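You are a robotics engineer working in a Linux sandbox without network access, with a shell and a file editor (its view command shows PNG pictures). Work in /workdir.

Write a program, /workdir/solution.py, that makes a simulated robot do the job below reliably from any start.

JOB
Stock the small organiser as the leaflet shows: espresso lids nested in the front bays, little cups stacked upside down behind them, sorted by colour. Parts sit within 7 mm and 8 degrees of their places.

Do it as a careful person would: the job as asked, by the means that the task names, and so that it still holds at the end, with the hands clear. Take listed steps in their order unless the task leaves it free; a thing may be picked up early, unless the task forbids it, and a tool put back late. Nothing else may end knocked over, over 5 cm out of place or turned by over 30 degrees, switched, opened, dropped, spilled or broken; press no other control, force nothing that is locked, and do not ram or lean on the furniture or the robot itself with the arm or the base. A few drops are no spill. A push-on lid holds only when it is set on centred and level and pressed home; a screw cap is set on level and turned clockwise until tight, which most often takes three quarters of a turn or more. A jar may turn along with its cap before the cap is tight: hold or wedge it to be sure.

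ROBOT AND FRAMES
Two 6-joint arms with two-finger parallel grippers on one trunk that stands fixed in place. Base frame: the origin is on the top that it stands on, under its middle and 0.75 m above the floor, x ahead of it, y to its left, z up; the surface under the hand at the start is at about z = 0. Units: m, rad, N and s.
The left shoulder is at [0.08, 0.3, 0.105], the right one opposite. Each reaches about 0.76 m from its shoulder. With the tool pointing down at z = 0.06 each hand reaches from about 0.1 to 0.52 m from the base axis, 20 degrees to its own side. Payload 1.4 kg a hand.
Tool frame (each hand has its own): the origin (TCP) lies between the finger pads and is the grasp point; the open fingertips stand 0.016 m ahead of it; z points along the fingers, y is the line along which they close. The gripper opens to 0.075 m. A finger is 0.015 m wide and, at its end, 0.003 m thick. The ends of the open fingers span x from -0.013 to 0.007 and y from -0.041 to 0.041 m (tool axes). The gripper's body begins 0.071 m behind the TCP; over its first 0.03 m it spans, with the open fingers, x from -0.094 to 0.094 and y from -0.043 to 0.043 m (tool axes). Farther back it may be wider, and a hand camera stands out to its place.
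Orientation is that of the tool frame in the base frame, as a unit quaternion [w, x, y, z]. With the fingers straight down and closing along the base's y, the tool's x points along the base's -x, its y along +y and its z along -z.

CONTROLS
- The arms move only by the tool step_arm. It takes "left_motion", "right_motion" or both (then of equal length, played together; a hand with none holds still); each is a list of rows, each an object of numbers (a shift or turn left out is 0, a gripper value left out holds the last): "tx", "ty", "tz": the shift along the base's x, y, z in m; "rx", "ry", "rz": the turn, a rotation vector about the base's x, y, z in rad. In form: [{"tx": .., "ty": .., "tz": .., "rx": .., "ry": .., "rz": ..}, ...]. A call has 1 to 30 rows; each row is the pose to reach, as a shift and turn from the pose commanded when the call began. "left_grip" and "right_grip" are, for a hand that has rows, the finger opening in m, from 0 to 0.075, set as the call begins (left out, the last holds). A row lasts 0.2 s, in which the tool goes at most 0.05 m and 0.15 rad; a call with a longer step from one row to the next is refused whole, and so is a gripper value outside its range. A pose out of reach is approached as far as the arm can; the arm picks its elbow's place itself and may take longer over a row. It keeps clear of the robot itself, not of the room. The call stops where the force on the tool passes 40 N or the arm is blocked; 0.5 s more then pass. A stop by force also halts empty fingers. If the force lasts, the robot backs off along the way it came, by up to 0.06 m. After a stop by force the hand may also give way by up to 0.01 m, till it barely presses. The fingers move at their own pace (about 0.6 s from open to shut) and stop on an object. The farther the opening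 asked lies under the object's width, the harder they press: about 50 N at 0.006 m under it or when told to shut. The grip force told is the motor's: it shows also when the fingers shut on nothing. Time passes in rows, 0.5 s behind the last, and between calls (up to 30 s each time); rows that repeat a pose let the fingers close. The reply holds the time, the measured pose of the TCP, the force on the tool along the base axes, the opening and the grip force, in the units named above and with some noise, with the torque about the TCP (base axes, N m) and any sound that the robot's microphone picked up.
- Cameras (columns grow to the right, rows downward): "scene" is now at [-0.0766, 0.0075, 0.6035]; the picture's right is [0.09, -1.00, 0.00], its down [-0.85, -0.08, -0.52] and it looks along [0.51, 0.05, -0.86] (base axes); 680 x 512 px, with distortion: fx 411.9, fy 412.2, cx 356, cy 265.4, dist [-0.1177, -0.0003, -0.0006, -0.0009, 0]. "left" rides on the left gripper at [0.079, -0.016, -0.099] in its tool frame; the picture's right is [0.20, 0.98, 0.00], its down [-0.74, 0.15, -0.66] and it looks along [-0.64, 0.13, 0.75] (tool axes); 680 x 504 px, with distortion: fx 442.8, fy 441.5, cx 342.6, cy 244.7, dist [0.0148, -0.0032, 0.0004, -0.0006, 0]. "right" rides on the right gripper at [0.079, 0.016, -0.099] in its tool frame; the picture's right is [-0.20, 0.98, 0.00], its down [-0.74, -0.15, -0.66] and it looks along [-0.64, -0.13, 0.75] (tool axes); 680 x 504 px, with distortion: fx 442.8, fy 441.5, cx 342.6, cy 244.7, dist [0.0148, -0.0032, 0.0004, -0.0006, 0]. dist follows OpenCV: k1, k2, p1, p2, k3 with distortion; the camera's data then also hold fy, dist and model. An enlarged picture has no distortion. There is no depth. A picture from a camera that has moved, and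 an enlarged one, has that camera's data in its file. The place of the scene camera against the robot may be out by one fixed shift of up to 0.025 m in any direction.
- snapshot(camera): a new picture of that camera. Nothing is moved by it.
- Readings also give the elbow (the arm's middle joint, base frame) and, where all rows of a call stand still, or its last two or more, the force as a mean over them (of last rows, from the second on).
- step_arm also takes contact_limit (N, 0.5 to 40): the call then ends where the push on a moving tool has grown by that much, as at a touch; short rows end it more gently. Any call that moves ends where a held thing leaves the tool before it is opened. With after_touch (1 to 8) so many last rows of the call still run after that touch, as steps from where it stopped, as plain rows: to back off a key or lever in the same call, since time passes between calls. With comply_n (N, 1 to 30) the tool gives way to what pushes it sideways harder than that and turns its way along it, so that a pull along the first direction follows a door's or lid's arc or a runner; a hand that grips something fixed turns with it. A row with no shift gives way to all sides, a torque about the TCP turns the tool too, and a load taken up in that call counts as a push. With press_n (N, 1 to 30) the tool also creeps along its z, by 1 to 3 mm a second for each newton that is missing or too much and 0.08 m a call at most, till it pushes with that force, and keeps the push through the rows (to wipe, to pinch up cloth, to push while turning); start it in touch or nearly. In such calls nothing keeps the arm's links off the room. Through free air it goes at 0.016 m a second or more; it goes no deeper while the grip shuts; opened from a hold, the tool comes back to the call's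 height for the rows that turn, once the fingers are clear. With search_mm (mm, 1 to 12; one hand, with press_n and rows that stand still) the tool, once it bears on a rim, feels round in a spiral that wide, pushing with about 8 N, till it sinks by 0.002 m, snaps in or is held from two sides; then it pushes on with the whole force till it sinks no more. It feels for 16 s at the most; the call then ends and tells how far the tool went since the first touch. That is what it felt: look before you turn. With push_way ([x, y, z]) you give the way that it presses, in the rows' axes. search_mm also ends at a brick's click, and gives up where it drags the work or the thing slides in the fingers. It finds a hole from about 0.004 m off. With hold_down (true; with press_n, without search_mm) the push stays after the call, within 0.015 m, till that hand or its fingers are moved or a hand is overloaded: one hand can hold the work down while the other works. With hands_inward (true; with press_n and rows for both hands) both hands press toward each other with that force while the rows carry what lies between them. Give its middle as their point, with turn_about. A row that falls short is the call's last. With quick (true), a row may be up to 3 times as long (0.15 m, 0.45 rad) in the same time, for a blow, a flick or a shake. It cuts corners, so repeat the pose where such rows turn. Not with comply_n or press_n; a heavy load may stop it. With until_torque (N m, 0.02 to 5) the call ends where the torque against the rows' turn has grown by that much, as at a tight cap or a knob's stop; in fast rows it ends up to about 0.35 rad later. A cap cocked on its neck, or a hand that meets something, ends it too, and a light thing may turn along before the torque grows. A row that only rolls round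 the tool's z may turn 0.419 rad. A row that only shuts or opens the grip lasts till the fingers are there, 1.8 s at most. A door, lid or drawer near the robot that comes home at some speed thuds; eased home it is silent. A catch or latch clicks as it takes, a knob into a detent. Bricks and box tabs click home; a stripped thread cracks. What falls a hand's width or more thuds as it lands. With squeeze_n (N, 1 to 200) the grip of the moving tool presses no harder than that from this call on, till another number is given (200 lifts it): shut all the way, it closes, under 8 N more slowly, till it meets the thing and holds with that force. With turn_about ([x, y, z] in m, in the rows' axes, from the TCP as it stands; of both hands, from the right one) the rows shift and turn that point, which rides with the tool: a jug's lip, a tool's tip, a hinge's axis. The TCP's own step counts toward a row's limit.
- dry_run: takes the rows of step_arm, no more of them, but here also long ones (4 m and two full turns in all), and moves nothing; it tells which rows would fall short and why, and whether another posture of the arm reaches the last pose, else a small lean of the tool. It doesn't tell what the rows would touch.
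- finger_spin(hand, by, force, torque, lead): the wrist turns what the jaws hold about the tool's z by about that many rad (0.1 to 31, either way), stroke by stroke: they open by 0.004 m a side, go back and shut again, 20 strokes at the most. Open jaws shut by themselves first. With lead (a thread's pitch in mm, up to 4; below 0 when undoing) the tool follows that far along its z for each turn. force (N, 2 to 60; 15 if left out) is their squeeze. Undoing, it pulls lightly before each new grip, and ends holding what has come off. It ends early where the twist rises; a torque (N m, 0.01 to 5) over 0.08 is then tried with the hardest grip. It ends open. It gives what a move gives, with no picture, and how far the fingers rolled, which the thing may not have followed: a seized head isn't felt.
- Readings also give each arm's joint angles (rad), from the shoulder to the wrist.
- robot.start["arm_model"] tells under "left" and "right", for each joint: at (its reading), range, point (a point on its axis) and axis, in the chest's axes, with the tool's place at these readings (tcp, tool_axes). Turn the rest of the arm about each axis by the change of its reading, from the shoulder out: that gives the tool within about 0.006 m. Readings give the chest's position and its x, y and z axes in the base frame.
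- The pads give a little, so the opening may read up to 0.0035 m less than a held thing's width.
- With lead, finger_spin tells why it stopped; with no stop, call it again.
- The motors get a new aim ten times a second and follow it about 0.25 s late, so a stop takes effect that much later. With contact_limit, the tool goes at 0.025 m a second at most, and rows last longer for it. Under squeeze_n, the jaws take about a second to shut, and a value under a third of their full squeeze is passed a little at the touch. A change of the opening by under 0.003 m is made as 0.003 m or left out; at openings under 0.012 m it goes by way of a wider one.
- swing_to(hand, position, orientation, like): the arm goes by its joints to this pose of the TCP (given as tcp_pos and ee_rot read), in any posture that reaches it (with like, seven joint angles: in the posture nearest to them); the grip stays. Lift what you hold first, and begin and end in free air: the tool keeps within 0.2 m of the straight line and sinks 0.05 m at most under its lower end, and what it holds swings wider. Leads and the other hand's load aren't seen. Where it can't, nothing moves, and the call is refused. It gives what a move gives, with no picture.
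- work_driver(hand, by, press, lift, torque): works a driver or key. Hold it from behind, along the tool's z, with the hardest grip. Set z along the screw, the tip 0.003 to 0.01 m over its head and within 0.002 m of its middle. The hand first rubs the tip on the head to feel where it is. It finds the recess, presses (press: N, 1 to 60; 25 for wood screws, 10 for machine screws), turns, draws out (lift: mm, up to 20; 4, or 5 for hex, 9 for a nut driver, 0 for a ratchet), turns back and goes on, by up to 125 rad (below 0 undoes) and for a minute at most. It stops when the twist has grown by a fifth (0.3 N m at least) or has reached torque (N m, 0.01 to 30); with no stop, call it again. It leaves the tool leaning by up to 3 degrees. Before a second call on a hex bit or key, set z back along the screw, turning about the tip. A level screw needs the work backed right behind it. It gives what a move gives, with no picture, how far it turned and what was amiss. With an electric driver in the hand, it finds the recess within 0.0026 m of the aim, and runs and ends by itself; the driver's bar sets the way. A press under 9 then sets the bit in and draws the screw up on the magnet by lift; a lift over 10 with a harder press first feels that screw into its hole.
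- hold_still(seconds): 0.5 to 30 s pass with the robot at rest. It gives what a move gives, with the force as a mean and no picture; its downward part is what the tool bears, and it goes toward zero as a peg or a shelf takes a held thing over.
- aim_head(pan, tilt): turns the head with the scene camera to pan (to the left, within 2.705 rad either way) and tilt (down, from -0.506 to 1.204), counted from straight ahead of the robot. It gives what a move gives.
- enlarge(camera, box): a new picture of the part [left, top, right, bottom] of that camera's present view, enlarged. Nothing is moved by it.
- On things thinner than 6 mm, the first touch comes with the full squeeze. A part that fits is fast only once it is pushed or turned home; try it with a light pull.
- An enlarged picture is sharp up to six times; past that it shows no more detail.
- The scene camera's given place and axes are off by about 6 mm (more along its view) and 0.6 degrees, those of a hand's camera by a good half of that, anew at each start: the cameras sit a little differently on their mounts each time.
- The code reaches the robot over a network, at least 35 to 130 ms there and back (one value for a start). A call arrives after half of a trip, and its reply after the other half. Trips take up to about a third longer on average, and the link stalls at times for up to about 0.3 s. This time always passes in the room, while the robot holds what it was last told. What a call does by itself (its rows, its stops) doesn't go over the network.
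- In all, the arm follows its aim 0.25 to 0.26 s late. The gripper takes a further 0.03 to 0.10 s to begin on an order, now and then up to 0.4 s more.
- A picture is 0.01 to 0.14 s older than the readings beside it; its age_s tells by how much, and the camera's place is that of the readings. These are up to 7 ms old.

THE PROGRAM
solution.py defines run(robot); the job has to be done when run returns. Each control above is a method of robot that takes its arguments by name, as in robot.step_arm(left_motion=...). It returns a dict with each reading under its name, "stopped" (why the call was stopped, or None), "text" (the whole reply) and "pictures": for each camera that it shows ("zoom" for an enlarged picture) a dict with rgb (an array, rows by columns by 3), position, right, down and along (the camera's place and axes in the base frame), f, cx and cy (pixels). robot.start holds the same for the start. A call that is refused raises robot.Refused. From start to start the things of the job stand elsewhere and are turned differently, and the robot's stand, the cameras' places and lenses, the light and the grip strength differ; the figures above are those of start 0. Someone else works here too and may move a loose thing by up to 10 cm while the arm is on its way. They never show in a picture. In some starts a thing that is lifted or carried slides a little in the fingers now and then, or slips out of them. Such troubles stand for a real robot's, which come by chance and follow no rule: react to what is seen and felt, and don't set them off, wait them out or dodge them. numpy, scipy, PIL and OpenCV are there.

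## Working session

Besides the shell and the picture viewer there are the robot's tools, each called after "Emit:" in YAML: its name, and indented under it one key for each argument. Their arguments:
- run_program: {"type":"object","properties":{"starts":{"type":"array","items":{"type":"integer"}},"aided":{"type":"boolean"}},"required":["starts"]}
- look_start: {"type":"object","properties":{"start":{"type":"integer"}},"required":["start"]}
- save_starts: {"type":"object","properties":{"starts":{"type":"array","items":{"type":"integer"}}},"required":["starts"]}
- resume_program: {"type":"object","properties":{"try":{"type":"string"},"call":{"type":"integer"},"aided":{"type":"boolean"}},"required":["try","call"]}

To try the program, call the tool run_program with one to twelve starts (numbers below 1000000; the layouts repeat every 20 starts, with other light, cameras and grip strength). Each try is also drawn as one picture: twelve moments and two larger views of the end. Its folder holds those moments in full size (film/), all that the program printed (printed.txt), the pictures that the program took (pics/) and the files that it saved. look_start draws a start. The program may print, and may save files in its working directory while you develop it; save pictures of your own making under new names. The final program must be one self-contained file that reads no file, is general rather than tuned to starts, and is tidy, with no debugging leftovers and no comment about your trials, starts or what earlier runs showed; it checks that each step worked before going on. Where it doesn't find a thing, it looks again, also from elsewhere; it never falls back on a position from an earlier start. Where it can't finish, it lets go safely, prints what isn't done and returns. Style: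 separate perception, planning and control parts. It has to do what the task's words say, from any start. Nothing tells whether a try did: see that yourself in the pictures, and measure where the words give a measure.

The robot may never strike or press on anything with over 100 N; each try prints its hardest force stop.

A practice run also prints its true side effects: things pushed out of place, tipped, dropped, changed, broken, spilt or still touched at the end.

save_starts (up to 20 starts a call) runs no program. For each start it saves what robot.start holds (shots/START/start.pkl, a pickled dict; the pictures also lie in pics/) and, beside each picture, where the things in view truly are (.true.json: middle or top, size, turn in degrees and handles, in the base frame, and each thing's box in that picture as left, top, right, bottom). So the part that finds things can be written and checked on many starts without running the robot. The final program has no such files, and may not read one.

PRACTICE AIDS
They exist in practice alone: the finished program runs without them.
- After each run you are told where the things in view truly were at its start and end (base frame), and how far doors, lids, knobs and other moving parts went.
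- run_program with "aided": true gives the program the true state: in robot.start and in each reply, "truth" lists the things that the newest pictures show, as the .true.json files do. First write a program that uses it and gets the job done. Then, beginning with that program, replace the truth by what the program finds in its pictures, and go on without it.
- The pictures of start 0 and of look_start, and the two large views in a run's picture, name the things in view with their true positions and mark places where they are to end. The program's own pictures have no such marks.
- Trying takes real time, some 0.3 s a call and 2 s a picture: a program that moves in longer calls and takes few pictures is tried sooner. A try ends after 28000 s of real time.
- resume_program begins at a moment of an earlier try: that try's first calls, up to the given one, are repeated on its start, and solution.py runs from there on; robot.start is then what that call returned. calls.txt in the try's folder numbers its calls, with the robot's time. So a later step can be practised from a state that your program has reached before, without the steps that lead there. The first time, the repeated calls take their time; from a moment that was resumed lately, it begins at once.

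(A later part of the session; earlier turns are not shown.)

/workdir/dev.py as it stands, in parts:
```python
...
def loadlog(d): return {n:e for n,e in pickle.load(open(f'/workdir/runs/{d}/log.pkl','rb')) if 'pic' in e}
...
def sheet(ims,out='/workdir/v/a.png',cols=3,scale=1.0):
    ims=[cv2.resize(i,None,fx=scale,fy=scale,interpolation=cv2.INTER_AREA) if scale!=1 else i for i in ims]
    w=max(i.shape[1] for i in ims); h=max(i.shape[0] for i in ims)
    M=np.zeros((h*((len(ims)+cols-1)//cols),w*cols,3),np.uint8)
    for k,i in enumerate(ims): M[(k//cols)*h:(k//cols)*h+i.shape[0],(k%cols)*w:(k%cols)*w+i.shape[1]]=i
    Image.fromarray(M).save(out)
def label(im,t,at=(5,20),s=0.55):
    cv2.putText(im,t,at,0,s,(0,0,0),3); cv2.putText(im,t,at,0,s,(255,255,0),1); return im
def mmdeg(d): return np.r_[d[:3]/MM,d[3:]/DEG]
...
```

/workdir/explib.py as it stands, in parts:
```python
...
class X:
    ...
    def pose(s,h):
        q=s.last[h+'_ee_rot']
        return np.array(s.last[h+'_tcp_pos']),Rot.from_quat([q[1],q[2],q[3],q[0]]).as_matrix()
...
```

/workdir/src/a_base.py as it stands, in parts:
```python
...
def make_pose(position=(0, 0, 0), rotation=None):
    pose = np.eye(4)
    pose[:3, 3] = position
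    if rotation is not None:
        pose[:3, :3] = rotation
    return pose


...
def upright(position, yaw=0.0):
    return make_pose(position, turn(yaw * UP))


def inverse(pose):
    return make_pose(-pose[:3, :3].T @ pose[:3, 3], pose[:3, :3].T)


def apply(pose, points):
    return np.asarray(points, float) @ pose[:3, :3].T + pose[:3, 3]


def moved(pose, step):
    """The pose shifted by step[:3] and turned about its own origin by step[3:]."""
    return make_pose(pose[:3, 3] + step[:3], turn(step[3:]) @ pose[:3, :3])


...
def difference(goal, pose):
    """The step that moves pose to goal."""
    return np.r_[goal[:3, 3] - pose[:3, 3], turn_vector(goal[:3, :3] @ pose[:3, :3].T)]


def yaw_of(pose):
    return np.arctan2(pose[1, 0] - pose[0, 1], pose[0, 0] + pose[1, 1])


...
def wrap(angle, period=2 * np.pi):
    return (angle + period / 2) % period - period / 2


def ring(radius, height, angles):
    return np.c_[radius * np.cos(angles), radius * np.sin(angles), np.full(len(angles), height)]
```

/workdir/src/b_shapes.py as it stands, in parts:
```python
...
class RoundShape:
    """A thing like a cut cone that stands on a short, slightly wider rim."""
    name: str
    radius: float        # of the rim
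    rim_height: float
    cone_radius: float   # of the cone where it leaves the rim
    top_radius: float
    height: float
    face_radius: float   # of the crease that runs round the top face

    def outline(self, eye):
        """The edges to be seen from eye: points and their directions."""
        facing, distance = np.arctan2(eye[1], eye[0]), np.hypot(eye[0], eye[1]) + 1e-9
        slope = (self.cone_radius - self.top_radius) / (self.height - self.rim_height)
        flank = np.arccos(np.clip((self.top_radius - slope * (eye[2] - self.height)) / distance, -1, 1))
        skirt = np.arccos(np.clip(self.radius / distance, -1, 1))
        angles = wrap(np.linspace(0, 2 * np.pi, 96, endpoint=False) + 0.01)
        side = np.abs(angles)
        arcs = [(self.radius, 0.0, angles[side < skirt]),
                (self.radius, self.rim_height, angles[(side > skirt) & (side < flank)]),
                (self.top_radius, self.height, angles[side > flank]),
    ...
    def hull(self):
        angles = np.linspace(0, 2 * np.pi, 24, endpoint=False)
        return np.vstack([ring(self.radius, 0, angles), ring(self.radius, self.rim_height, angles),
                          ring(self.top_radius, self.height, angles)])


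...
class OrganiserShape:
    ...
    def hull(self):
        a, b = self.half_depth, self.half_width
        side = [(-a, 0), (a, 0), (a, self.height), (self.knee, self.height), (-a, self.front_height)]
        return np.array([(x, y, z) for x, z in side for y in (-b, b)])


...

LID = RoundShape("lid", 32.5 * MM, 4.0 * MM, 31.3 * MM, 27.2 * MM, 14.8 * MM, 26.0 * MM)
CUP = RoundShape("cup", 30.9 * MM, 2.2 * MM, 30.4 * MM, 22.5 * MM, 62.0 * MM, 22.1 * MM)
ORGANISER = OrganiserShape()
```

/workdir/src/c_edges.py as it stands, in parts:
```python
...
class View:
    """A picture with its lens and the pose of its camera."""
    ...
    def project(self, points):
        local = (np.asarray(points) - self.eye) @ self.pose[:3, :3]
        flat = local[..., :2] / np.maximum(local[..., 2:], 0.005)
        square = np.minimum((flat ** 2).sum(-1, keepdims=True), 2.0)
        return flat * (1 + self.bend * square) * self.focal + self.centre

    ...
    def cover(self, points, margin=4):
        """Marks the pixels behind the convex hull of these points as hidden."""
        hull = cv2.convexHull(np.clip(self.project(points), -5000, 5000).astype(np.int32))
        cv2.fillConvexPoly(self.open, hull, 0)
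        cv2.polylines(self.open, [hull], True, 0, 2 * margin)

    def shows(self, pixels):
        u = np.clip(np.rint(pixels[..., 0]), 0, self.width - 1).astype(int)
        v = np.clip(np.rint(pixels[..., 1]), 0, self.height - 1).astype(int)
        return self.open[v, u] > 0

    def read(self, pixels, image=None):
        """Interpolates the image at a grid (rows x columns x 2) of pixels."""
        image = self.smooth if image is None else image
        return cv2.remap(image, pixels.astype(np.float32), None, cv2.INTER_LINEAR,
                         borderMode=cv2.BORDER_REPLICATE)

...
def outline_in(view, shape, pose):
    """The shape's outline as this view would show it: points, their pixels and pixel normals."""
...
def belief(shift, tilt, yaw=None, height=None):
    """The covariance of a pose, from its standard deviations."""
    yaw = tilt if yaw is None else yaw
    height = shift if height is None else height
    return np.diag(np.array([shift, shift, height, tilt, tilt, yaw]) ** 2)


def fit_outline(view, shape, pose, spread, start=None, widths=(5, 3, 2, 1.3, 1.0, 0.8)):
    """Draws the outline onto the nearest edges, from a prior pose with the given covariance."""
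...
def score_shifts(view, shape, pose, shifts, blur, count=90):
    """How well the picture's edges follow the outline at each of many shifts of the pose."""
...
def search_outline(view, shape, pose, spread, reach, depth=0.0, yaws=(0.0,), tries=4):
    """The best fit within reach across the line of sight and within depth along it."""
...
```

View /workdir/v/a.png

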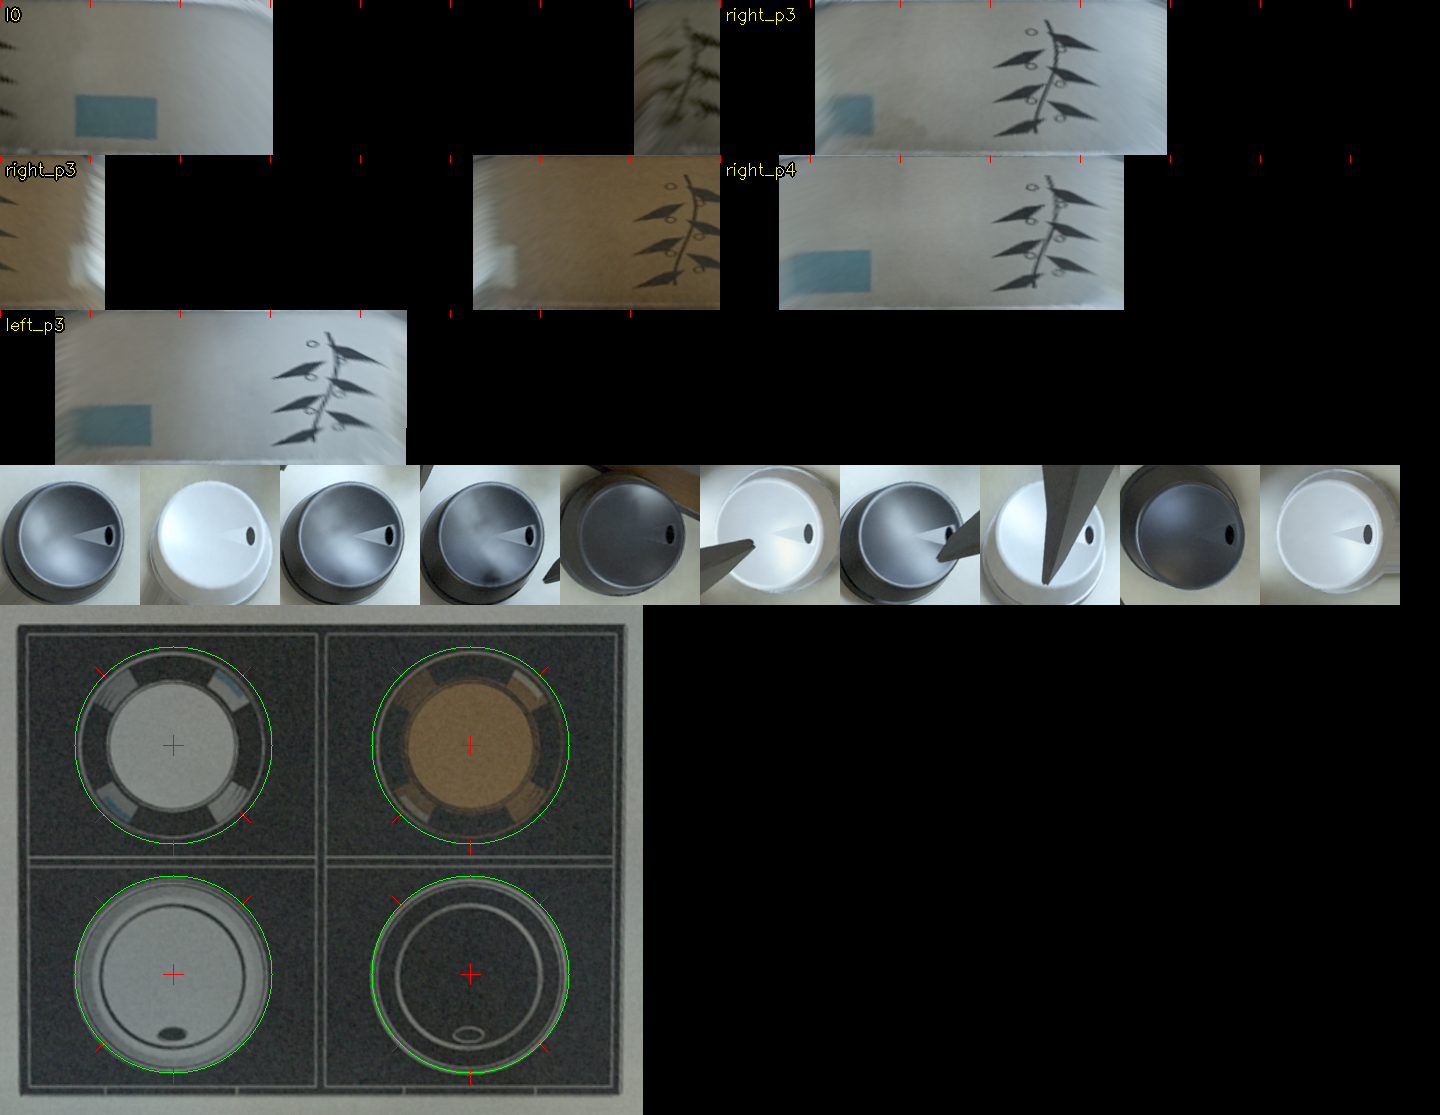

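```bash
cd /workdir; cat > src/d_parts.py <<'EOF'
# =============================================================================
# Perception: colours and marks of the parts
# =============================================================================

def colours_at(view, pose, points, normals=None):
    """The colours at a grid of points of a thing, and where the view really shows them."""
    points = apply(pose, points)
    pixels = view.project(points)
    shown = view.shows(pixels)
    if normals is not None:
        sight = view.eye - points
        facing = (sight * (normals @ pose[:3, :3].T)).sum(-1) / np.linalg.norm(sight, axis=-1)
        shown &= facing > 0.25
    return view.read(pixels, view.rgb), shown


def cone_grid(shape, angles, heights):
    """Points and normals on the slanted wall, a row for each height."""
    radii = np.interp(heights, (shape.rim_height, shape.height), (shape.cone_radius, shape.top_radius))
    slope = (shape.cone_radius - shape.top_radius) / (shape.height - shape.rim_height)
    points = np.array([ring(r, z, angles) for r, z in zip(radii, heights)])
    return points, np.broadcast_to(ring(1, slope, angles) / np.hypot(1, slope), points.shape)


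def colour_of(view, shape, pose):
    """'white', 'black' or 'brown', judged against the table round the part."""
    angles = np.linspace(0, 2 * np.pi, 48, endpoint=False)
    wall = cone_grid(shape, angles, shape.height * np.linspace(0.45, 0.85, 5))
    own, own_shown = colours_at(view, pose, *wall)
    around, around_shown = colours_at(view, pose, np.array([ring(r, 0, angles) for r in (0.042, 0.048, 0.054)]))
    if own_shown.sum() < 10 or around_shown.sum() < 10:
        return None
    own, around = np.median(own[own_shown], 0) + 3, around[around_shown] + 3
    table = np.median(around[around.sum(1) >= np.percentile(around.sum(1), 60)], 0)
    relative = own / table
    if shape is CUP:
        return "brown" if relative[0] > 1.6 * relative[2] else "white" if relative.mean() > 0.28 else None
    return "white" if relative.mean() > 0.36 else "black"


def peak_of(scores, period):
    """The angle of the best of evenly spaced scores, its score, and the best score well away from it."""
    best, count = int(np.argmax(scores)), len(scores)
    apart = np.abs(wrap((np.arange(count) - best) * period / count, period)) > 25 * DEG
    return best * period / count, scores[best], scores[apart].max()


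def sip_hole_turn(view, pose):
    """The turn about a lid's axis that brings its sip hole onto its -x axis, or None."""
    angles = np.arange(360) * DEG
    radii = np.arange(15.0, 24.1, 0.5) * MM
    colours, shown = colours_at(view, pose, np.array([ring(r, LID.height, angles + np.pi) for r in radii]))
    level = np.log(colours.mean(2) + 12)
    sideways = np.abs(wrap(angles))[None] * SIP_HOLE_AT
    scores = []
    for centre in SIP_HOLE_AT + np.array([-0.8, 0, 0.8]) * MM:
        size = np.hypot(sideways / (4.4 * MM), (radii[:, None] - centre) / (2.2 * MM))
        border = (size > 1.2) & (size < 1.9)
        pieces = [size < 0.85, border & (radii[:, None] < centre - 1.5 * MM),
                  border & (wrap(angles)[None] * SIP_HOLE_AT > 4 * MM),
                  border & (wrap(angles)[None] * SIP_HOLE_AT < -4 * MM)]
        hole, *beside = [slide(level, piece) / piece.sum() for piece in pieces]
        hidden = slide(~shown, size < 1.3) > 0.5
        scores.append(np.where(hidden, 0, np.mean(beside, 0) + np.min(beside, 0) - 2 * hole) / 2)
    angle, best, rival = peak_of(np.max(scores, 0), 2 * np.pi)
    return angle if best > 0.12 and best > 1.6 * rival else None


def slide(values, pattern):
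    """The sum of values under a pattern, for each circular shift of the pattern along the rows."""
    spectrum = np.fft.rfft(values.astype(float), axis=1) * np.fft.rfft(pattern.astype(float), axis=1).conj()
    return np.fft.irfft(spectrum.sum(0), values.shape[1])


def print_turn(view, pose, colour):
    """The turn about a cup's axis that brings its print where the leaflet has it, or None."""
    heights = np.arange(4.0, 58.0) * MM
    colours, shown = colours_at(view, pose, *cone_grid(CUP, np.arange(360) * DEG, heights))
    level = np.log(colours + 8)
    patch, sprig = np.zeros((2, len(heights), 360), np.uint8)
    for half in (0, 180):
        cv2.rectangle(patch, (CUP_PATCH[0] + half, CUP_PATCH[1] - 4), (CUP_PATCH[2] + half, CUP_PATCH[3] - 4), 1, -1)
        for leaf in CUP_SPRIG:
            cv2.fillPoly(sprig, [np.array(leaf) + (half, -4)], 1)

    def detail(image):
        weight = shown.astype(float)
        near, far = (ndimage.gaussian_filter(image * weight, s, mode=("nearest", "wrap")) / np.maximum(
            ndimage.gaussian_filter(weight, s, mode=("nearest", "wrap")), 1e-3) for s in ((0.7, 1.2), (5, 8)))
        return (near - far) * weight

    scores, power, energy = 0, 0, 0
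    for image, pattern in ((level[..., 2] - level[..., 0], patch * (0.8 if colour == "white" else 0.6)),
                           (-level.mean(2), sprig * (1.0 if colour == "white" else 0.6))):
        near, far = (ndimage.gaussian_filter(pattern, s, mode=("nearest", "wrap")) for s in ((0.7, 1.2), (5, 8)))
        seen = detail(image)
        scores, power = scores + slide(seen, near - far), power + slide(shown, (near - far) ** 2)
        energy += (seen ** 2).sum()
    angle, best, rival = peak_of((scores / np.sqrt((power + 5) * (energy + 1e-6)))[:180], np.pi)
    if DEBUG: print('print',round(best,2),round(rival,2))
    return angle if best > 0.25 and best > 1.3 * rival else None


def with_mark(view, shape, pose, colour):
    """The pose turned about its axis so that yaw 0 is the leaflet's; None if the mark can't be seen."""
    angle = sip_hole_turn(view, pose) if shape is LID else print_turn(view, pose, colour)
    return None if angle is None else pose @ upright((0, 0, 0), angle)


EOF
cat >> src/b_shapes.py <<'EOF'
# The marks by which a part's turn is told: the lid's sip hole, and the cup's print
# (degrees round the axis and mm above the rim; it repeats after half a turn).
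SIP_HOLE_AT = 19.8 * MM
CUP_PATCH = (128, 7, 168, 23)
CUP_SPRIG = (((80, 48), (101, 41), (84, 43)), ((48, 35), (71, 42), (66, 36)), ((75, 35), (100, 27), (82, 28)),
             ((48, 21), (70, 28), (65, 22)), ((74, 21), (99, 13), (81, 14)), ((48, 7), (72, 15), (66, 8)),
             ((75, 54), (79, 44), (79, 38), (68, 9), (79, 38), (79, 44)))
DEBUG=0

EOF
cat > t1.py <<'EOF'
from dev import *
FP=pickle.load(open('fingerposes.pkl','rb'))
L={**loadlog('003_start11'),**loadlog('004_start11')}
truth=json.load(open('shots/11/pics/000_scene.true.json'))['things']
fix=np.array([22.29,-5.91,-17.89,-0.64,0.2,-0.61])*U
import dev; dev.DEBUG=1
pics=[]
for f in ('009','010'):
    p=json.load(open(f'runs/002_start11/pics/{f}_zoom.json')); p['rgb']=np.array(Image.open(f'runs/002_start11/pics/{f}_zoom.png')); pics.append((f,p))
pics+=[(n,L[n]['pic']) for n in ('big','parked','rgt')]
acc=[]
for n,p in pics:
    v=View(p); v.pose=moved(v.pose,fix)
    for k,t in enumerate(truth):
        sh={'espresso lid':LID,'little paper cup':CUP}.get(t['name'])
        if not sh: continue
        p=make_pose(t['centre'][:2]+[0]); _,px,_=outline_in(v,sh,p)
        if v.shows(px).mean()<0.9: continue
        f=search_outline(v,sh,p,belief(0.01,.3*DEG,height=0.002),0.008)
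        c=colour_of(v,sh,f.pose); m=with_mark(v,sh,f.pose,c)
        print(n,sh.name,t['centre'][:2],round(f.support,2),mmdeg(difference(f.pose,p))[:3],c,None if m is None else round(wrap(yaw_of(m)-(t['yaw']+90)*DEG,np.pi if sh is CUP else 2*np.pi)/DEG,1))
        if sh is CUP and n in('009','010'):
            col,sho=colours_at(v,f.pose@upright((0,0,0),(t['yaw']+90)*DEG-yaw_of(f.pose)),*cone_grid(CUP,np.arange(360)*DEG,np.arange(4.0,58.0)*MM))
            im=cv2.resize((255*(col/255)**.6*sho[...,None]).astype(np.uint8),None,fx=4,fy=4,interpolation=cv2.INTER_CUBIC)
            for half in (0,180):
                for leaf in CUP_SPRIG: cv2.polylines(im,[(np.array(leaf)+(half,-4))*4+2],True,(255,0,0))
                cv2.rectangle(im,((CUP_PATCH[0]+half)*4,(CUP_PATCH[1]-4)*4),((CUP_PATCH[2]+half)*4+3,(CUP_PATCH[3]-4)*4+3),(255,0,0))
            acc.append(im)
sheet(acc,cols=1)
EOF
python3 t1.py
```

```text
print 0.55 0.06
009 cup [0.437, 0.283] 0.74 [ 0.39  0.47 -4.71] white -4.0
print 0.23 0.04
009 cup [0.439, 0.181] 0.74 [-1.48 -0.25 -4.1 ] brown None
009 lid [0.339, 0.283] 0.65 [-1.98 -0.53 -3.41] black 1.0
009 lid [0.247, 0.19] 0.78 [-1.58 -0.75 -3.62] black 2.0
009 lid [0.345, 0.189] 0.7 [-3.1  -1.61 -1.48] white -1.0
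print 0.62 0.03
010 cup [0.447, -0.138] 0.86 [ 0.92 -2.02 -3.93] white -2.0
print 0.27 0.02
010 cup [0.45, -0.237] 0.83 [-1.   -1.81 -2.42] brown -2.0
010 lid [0.239, -0.187] 0.82 [-0.84 -1.84 -1.64] black 0.0
010 lid [0.332, -0.23] 0.87 [-1.06 -1.89 -2.35] black -2.0
010 lid [0.349, -0.138] 0.61 [-3.38 -1.03  0.7 ] white -1.0
print 0.45 0.06
big cup [0.437, 0.283] 0.69 [ 0.39 -0.29 -1.73] white -5.0
print 0.22 0.03
big cup [0.439, 0.181] 0.79 [ 0.36  0.24 -3.33] brown None
big lid [0.339, 0.283] 0.65 [-0.02 -0.04 -2.29] black -1.0
big lid [0.345, 0.189] 0.73 [-1.59 -1.31 -0.23] white -1.0
print 0.44 0.05
parked cup [0.447, -0.138] 0.62 [ 1.65 -0.77 -1.3 ] white -2.0
print 0.08 0.06
parked cup [0.437, 0.283] 0.52 [-4.31 -2.59 -1.79] white None
print 0.3 0.02
parked cup [0.439, 0.181] 0.83 [ 0.41  1.11 -1.57] brown 0.0
print 0.36 0.03
parked cup [0.45, -0.237] 0.77 [ 1.54 -0.88 -1.59] brown -1.0
parked lid [0.239, -0.187] 0.83 [ 1.04 -1.1  -2.43] black 1.0
parked lid [0.332, -0.23] 0.81 [ 0.8  -0.94 -2.03] black None
parked lid [0.339, 0.283] 0.65 [ 0.11  0.05 -1.59] black None
parked lid [0.247, 0.19] 0.83 [-0.03  0.03 -1.39] black 0.0
parked lid [0.345, 0.189] 0.76 [-1.32 -0.97  0.33] white -1.0
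parked lid [0.23, 0.286] 0.68 [-1.7   0.08  0.05] white 2.0
parked lid [0.349, -0.138] 0.67 [ 0.5  -0.44 -1.37] white None
print 0.11 0.03
rgt cup [0.45, -0.237] 0.75 [ 1.58 -1.96 -4.12] brown None
rgt lid [0.332, -0.23] 0.84 [ 0.46 -1.5  -2.56] black -2.0
```

View /workdir/v/a.png

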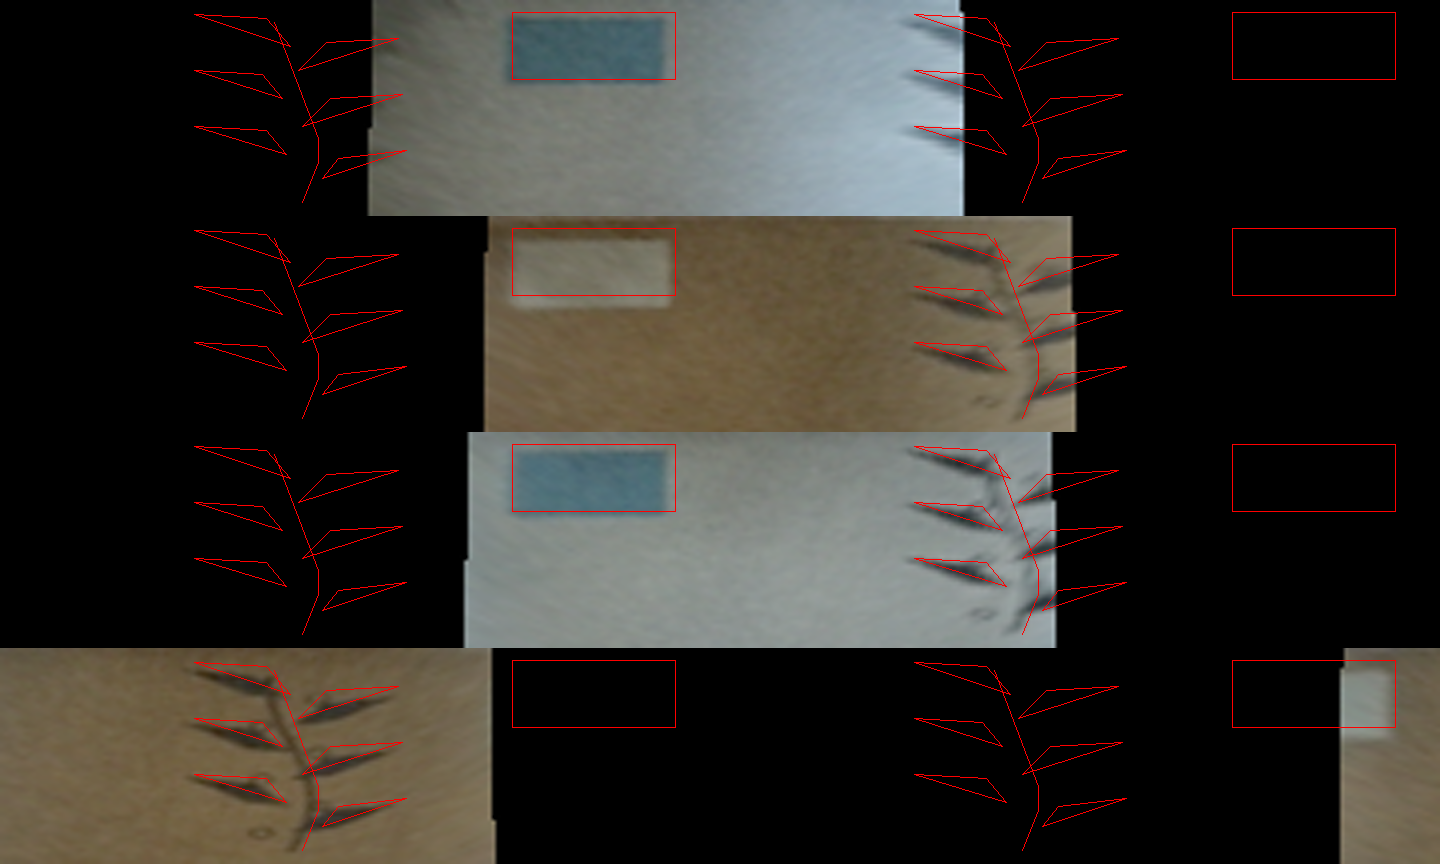

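```bash
cd /workdir; python3 - <<'EOF'
s=open('src/b_shapes.py').read()
a=s.index('CUP_PATCH = ')
s=s[:a]+'''CUP_PATCH = (127, 8, 165, 24)
CUP_SPRIG = (((78, 49), (99, 42), (82, 44)), ((47, 36), (70, 43), (64, 37)), ((73, 36), (98, 28), (80, 29)),
             ((47, 22), (69, 29), (63, 23)), ((72, 22), (97, 14), (79, 15)), ((47, 8), (70, 16), (64, 9)),
             ((73, 55), (77, 45), (77, 39), (66, 10), (77, 39), (77, 45)))


@dataclass(frozen=True)
class Bay:
    """One step of the leaflet: so many parts of one shape and colour, stacked at a place in the organiser."""
    shape: RoundShape
    colour: str
    count: int
    middle: tuple

    def seat(self, level):
        return make_pose((*self.middle, FLOOR + level * self.shape.pitch))

    def __str__(self):
        return f"{self.colour} {self.shape.name}s"


FLOOR = 3.0 * MM
LEAFLET = (Bay(CUP, "white", 2, (38.2 * MM, 49.5 * MM)), Bay(CUP, "brown", 2, (38.2 * MM, -49.5 * MM)),
           Bay(LID, "black", 4, (-38.2 * MM, -49.5 * MM)), Bay(LID, "white", 3, (-38.2 * MM, 49.5 * MM)))


'''
s=s.replace('''round the top face

''','''round the top face
    pitch: float         # from one to the next in a stack
    period: float        # the turn after which it looks the same again

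''')
s=s.replace("14.8 * MM, 26.0 * MM)","14.8 * MM, 26.0 * MM, 5.0 * MM, 2 * np.pi)").replace("62.0 * MM, 22.1 * MM)","62.0 * MM, 22.1 * MM, 8.0 * MM, np.pi)")
open('src/b_shapes.py','w').write(s)
s=open('src/d_parts.py').read()
s=s.replace("    if DEBUG: print('print',round(best,2),round(rival,2))\n","").replace("best > 0.25 and best > 1.3 * rival","best > 0.15 and best > 2 * rival")
open('src/d_parts.py','w').write(s)
EOF
cat > src/e_survey.py <<'EOF'
# =============================================================================
# Perception: the whole table in the scene camera
# =============================================================================

GRID_PITCH = 4 * MM
GRID_ORIGIN = np.array([-0.1, -0.64])
GRID = GRID_ORIGIN + GRID_PITCH * np.stack(np.meshgrid(np.arange(210), np.arange(320), indexing="ij"), -1)
TALLEST = 0.15


@dataclass
class Part:
    shape: RoundShape
    colour: str
    pose: np.ndarray
    marked: bool = False    # whether the pose's yaw is that of the part's mark

    @property
    def place(self):
        return self.pose[:3, 3]

    def __str__(self):
        return f"{self.colour} {self.shape.name} at ({self.place[0]:.3f}, {self.place[1]:.3f})"


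def flat_shifts(xs, ys, z=0.0):
    return np.stack(np.meshgrid(xs, ys, [z], indexing="ij"), -1).reshape(-1, 3)


def find_organiser(view):
    """The organiser anywhere before the robot, in a picture of the whole table."""
    starts = []
    for x, y, yaw in itertools.product((0.27, 0.41), (-0.2, 0.0, 0.2), np.arange(-30, 31, 5) * DEG):
        shifts = flat_shifts(np.arange(-0.07, 0.07, 0.005), np.arange(-0.1, 0.1, 0.005))
        scores = score_shifts(view, ORGANISER, upright((x, y, 0), yaw), shifts, 2.5)
        starts.append((scores.max(), upright((x, y, 0) + shifts[scores.argmax()], yaw)))
    starts.sort(key=lambda start: -start[0])
    spread = belief(0.02, 0.7 * DEG, yaw=5 * DEG)
    return max((fit_outline(view, ORGANISER, pose, spread) for _, pose in starts[:6]), key=lambda fit: fit.merit)


def round_things(view):
    """Whatever looks like a lid or a cup standing on the table, the likeliest first: (shape, fit)."""
    tile, steps = 0.08, np.arange(-0.04, 0.04, 0.0025)
    xs, ys = 0.08 + tile * np.arange(7), -0.48 + tile * np.arange(13)
    shifts, spread, found = flat_shifts(steps, steps), belief(0.005, 0.3 * DEG, height=0.002), []
    for shape in (LID, CUP):
        scores = np.block([[score_shifts(view, shape, make_pose((x, y, 0)), shifts, 1, 50).reshape(len(steps), -1)
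                            for y in ys] for x in xs])
        peaks = np.argwhere((scores >= ndimage.maximum_filter(scores, 9)) & (scores > 0.15))
        for i, j in sorted(peaks, key=lambda peak: -scores[tuple(peak)])[:30]:
            pose = make_pose((xs[0] + steps[0] + 0.0025 * i, ys[0] + steps[0] + 0.0025 * j, 0))
            fit = fit_outline(view, shape, pose, spread, widths=(1.5, 1.0, 0.8))
            if fit.seen > 0.5 and fit.merit > 0.36:
                found.append((shape, fit))
    return sorted(found, key=lambda item: -item[1].merit)


def clutter_heights(view, organiser):
    """How high something unknown may stand on each grid cell, given where the view shows bare table or mat."""
    level = np.log(cv2.GaussianBlur(view.rgb, (0, 0), 1.5) + 6)
    sample = view.project(apply(organiser, flat_shifts(np.linspace(-0.18, -0.11, 8), np.linspace(-0.1, 0.1, 12))))
    relative = level - np.median(view.read(sample[None], level)[0], 0)
    slope = np.hypot(*np.gradient(level.mean(2)))
    table = (relative.mean(2) > -1.0) & (relative[..., 0] - relative[..., 2] < 0.3) & (slope < 0.035)
    mat = (relative[..., 0] - relative[..., 1] > 0.3) & (relative[..., 0] > -1.8)
    _, nearest = ndimage.distance_transform_edt(view.open == 0, return_indices=True)
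    table = ndimage.binary_opening(table[tuple(nearest)], np.ones((3, 3)))
    labels, count = ndimage.label(table)
    large = np.flatnonzero(np.bincount(labels.ravel(), minlength=count + 1) > 2500)
    bare = np.isin(labels, large[large > 0]) | ndimage.binary_opening(mat[tuple(nearest)], np.ones((3, 3)))
    taken = ndimage.binary_opening(~bare, np.ones((8, 8))).astype(np.float32)
    heights, standing = np.zeros(GRID.shape[:2]), np.ones(GRID.shape[:2], bool)
    for z in np.arange(0, TALLEST + 0.001, 0.01):
        standing &= view.read(view.project(np.dstack([GRID, np.full(GRID.shape[:2], z)])), taken) > 0.5
        heights[standing] = z
    return heights


EOF
cat > t1.py <<'EOF'
from dev import *
import time
ims=[]
for s in map(int,sys.argv[1:]):
    st=pickle.load(open(f'shots/{s}/start.pkl','rb')); v=View(st['pictures']['scene'])
    t=json.load(open(f'shots/{s}/pics/000_scene.true.json'))['things']
    t0=time.time(); f=find_organiser(v); t1=time.time()
    o=[x for x in t if x['name']=='small organiser'][0]; true=upright(o['centre'][:2]+[0],(o['yaw']+90)*DEG)
    v.pose=true@inverse(f.pose)@v.pose
    v.cover(apply(true,ORGANISER.hull()),2)
    c=round_things(v); t2=time.time()
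    good=[];bad=[];hit=set()
    for sh,ft in c:
        d=[(np.hypot(*(ft.pose[:2,3]-x['centre'][:2])),k) for k,x in enumerate(t) if x['name']=={'lid':'espresso lid','cup':'little paper cup'}[sh.name]]
        if min(d)[0]<0.008: good.append((ft.merit,colour_of(v,sh,ft.pose),sh,ft)); hit.add(min(d)[1])
        else: bad.append((round(ft.merit,2),sh.name,int(ft.pose[0,3]*1000),int(ft.pose[1,3]*1000)))
    print(s,'org %.2f'%f.support,mmdeg(difference(f.pose,true)),'t %.1f %.1f'%(t1-t0,t2-t1),len(hit),' '.join('%.2f%s'%(g[0],str(g[1])[:2]) for g in good[-4:]),bad[:3],len(bad))
    for g in good: v.cover(apply(g[3].pose,g[2].hull()),3)
    H=clutter_heights(v,true)
    im=v.read(v.project(np.dstack([GRID,0*H])),v.rgb); im=255*(im/255)**.6; im[...,0]=np.maximum(im[...,0],H/0.15*255)
    ims.append(cv2.resize(im.astype(np.uint8)[::-1,::-1].copy(),None,fx=1.3,fy=1.3))
sheet(ims,cols=4)
EOF
python3 t1.py $(seq 0 19)
```

```text
0 org 0.68 [-3.51 15.98 21.    1.2   0.88  0.3 ] t 2.9 4.3 11 0.65br 0.61wh 0.53bl 0.48wh [(0.45, 'lid', 469, -262), (0.43, 'lid', 370, 419), (0.43, 'cup', 237, -159)] 19
1 org 0.68 [-2.17 -6.41  6.4   0.76  1.51  0.65] t 2.8 3.0 11 0.59wh 0.56bl 0.55wh 0.47wh [(0.44, 'cup', 176, -138), (0.43, 'cup', 282, -228), (0.43, 'lid', 226, -335)] 19
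2 org 0.69 [-3.96 -0.78 10.27  0.52  0.4  -0.15] t 3.3 3.5 10 0.71wh 0.70wh 0.68wh 0.68bl [(0.49, 'cup', 424, 176), (0.47, 'cup', 333, -324), (0.46, 'lid', 454, -361)] 15
3 org 0.69 [-1.52 19.42  0.46  0.84  1.77  0.85] t 2.7 3.2 11 0.68wh 0.59wh 0.55bl 0.49wh [(0.45, 'lid', 456, -263), (0.44, 'lid', 380, 410), (0.43, 'cup', 221, -165)] 13
4 org 0.70 [ -0.57 -13.55  13.05   0.53   1.66   0.5 ] t 2.5 3.5 10 0.67wh 0.67bl 0.66wh 0.62wh [(0.55, 'cup', 426, 178), (0.46, 'lid', 438, -368), (0.45, 'cup', 332, -330)] 13
5 org 0.65 [-23.79  -4.97  18.66   0.55   0.61  -0.32] t 2.4 3.4 11 0.69br 0.65wh 0.58bl 0.41wh [(0.48, 'lid', 486, -251), (0.43, 'cup', 576, -153), (0.41, 'cup', 244, 187)] 19
6 org 0.66 [ 7.88 26.12  3.53  0.64  1.62  0.07] t 2.6 2.7 11 0.72wh 0.66wh 0.66bl 0.63br [(0.44, 'lid', 394, 89), (0.43, 'cup', 194, 87), (0.42, 'cup', 337, -344)] 16
7 org 0.68 [-12.43 -13.28  10.42   0.74   1.52  -0.34] t 2.6 3.1 11 0.68wh 0.59br 0.57bl 0.52wh [(0.45, 'lid', 473, -235), (0.43, 'cup', 236, -135), (0.43, 'cup', 245, 186)] 16
8 org 0.68 [-10.63  -6.16  13.47   0.61   1.52   0.66] t 2.5 3.2 11 0.60wh 0.59wh 0.59bl 0.57wh [(0.44, 'cup', 280, -228), (0.41, 'cup', 543, -173), (0.41, 'lid', 397, -249)] 15
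9 org 0.68 [-16.49  -4.61   5.23   0.63   1.56   0.02] t 2.4 3.4 11 0.67bl 0.66wh 0.64wh 0.62wh [(0.46, 'lid', 531, -374), (0.43, 'cup', 230, 83), (0.42, 'cup', 597, -204)] 18
10 org 0.68 [  2.58 -18.07   6.64   0.61   1.49   0.68] t 2.5 3.2 10 0.65wh 0.64bl 0.62br 0.61wh [(0.67, 'cup', 503, -301), (0.49, 'lid', 277, -389), (0.47, 'cup', 275, -388)] 22
11 org 0.65 [-24.1   15.94  26.23   0.56   0.57   0.65] t 2.3 3.0 10 0.72wh 0.66wh 0.66wh 0.64bl [(0.49, 'lid', 269, -332), (0.46, 'cup', 429, 277), (0.42, 'lid', 492, -147)] 17
12 org 0.68 [-22.3   12.53  11.03   1.15   1.8    0.35] t 2.7 3.1 10 0.67br 0.67wh 0.60bl 0.51wh [(0.9, 'cup', 540, -257), (0.52, 'lid', 275, -325), (0.46, 'lid', 543, -258)] 19
13 org 0.67 [-7.37  6.94  4.06  0.8   1.28  0.12] t 2.8 3.4 10 0.71br 0.69wh 0.62wh 0.57bl [(0.45, 'lid', 368, 416), (0.44, 'cup', 224, -160), (0.43, 'lid', 443, 185)] 17
14 org 0.72 [-1.55  7.33 10.58  0.67  0.81  0.04] t 2.5 3.5 10 0.68wh 0.63br 0.63wh 0.57bl [(0.47, 'lid', 468, 184), (0.46, 'lid', 444, -262), (0.45, 'cup', 248, 187)] 16
15 org 0.66 [-5.2   4.47 13.16  1.25  1.51  0.5 ] t 2.6 3.1 11 0.71br 0.65wh 0.60bl 0.43wh [(0.49, 'lid', 271, -337), (0.47, 'lid', 545, -287), (0.44, 'lid', 499, -262)] 19
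16 org 0.68 [-3.33 16.78 16.32  0.67  0.6   0.13] t 2.5 3.1 11 0.69wh 0.63bl 0.55wh 0.44wh [(0.51, 'lid', 272, -329), (0.45, 'cup', 591, -169), (0.44, 'lid', 451, 183)] 15
17 org 0.67 [ -7.21 -15.59  11.02   0.24   1.93   0.06] t 2.5 3.3 10 0.60br 0.57wh 0.56bl 0.50wh [(0.87, 'cup', 489, -256), (0.44, 'cup', 334, -228), (0.44, 'lid', 491, -258)] 14
18 org 0.64 [-26.95  -5.05  22.11  -0.04   1.11  -0.21] t 2.6 3.2 10 0.69wh 0.65wh 0.64br 0.54bl [(0.49, 'cup', 428, 276), (0.43, 'lid', 485, -264), (0.42, 'cup', 221, -141)] 14
19 org 0.72 [15.61 -8.    5.25  0.78  0.73  0.14] t 2.3 3.3 11 0.69br 0.66wh 0.61bl 0.51wh [(0.48, 'lid', 480, -257), (0.44, 'cup', 588, -116), (0.43, 'lid', 521, -281)] 18
```

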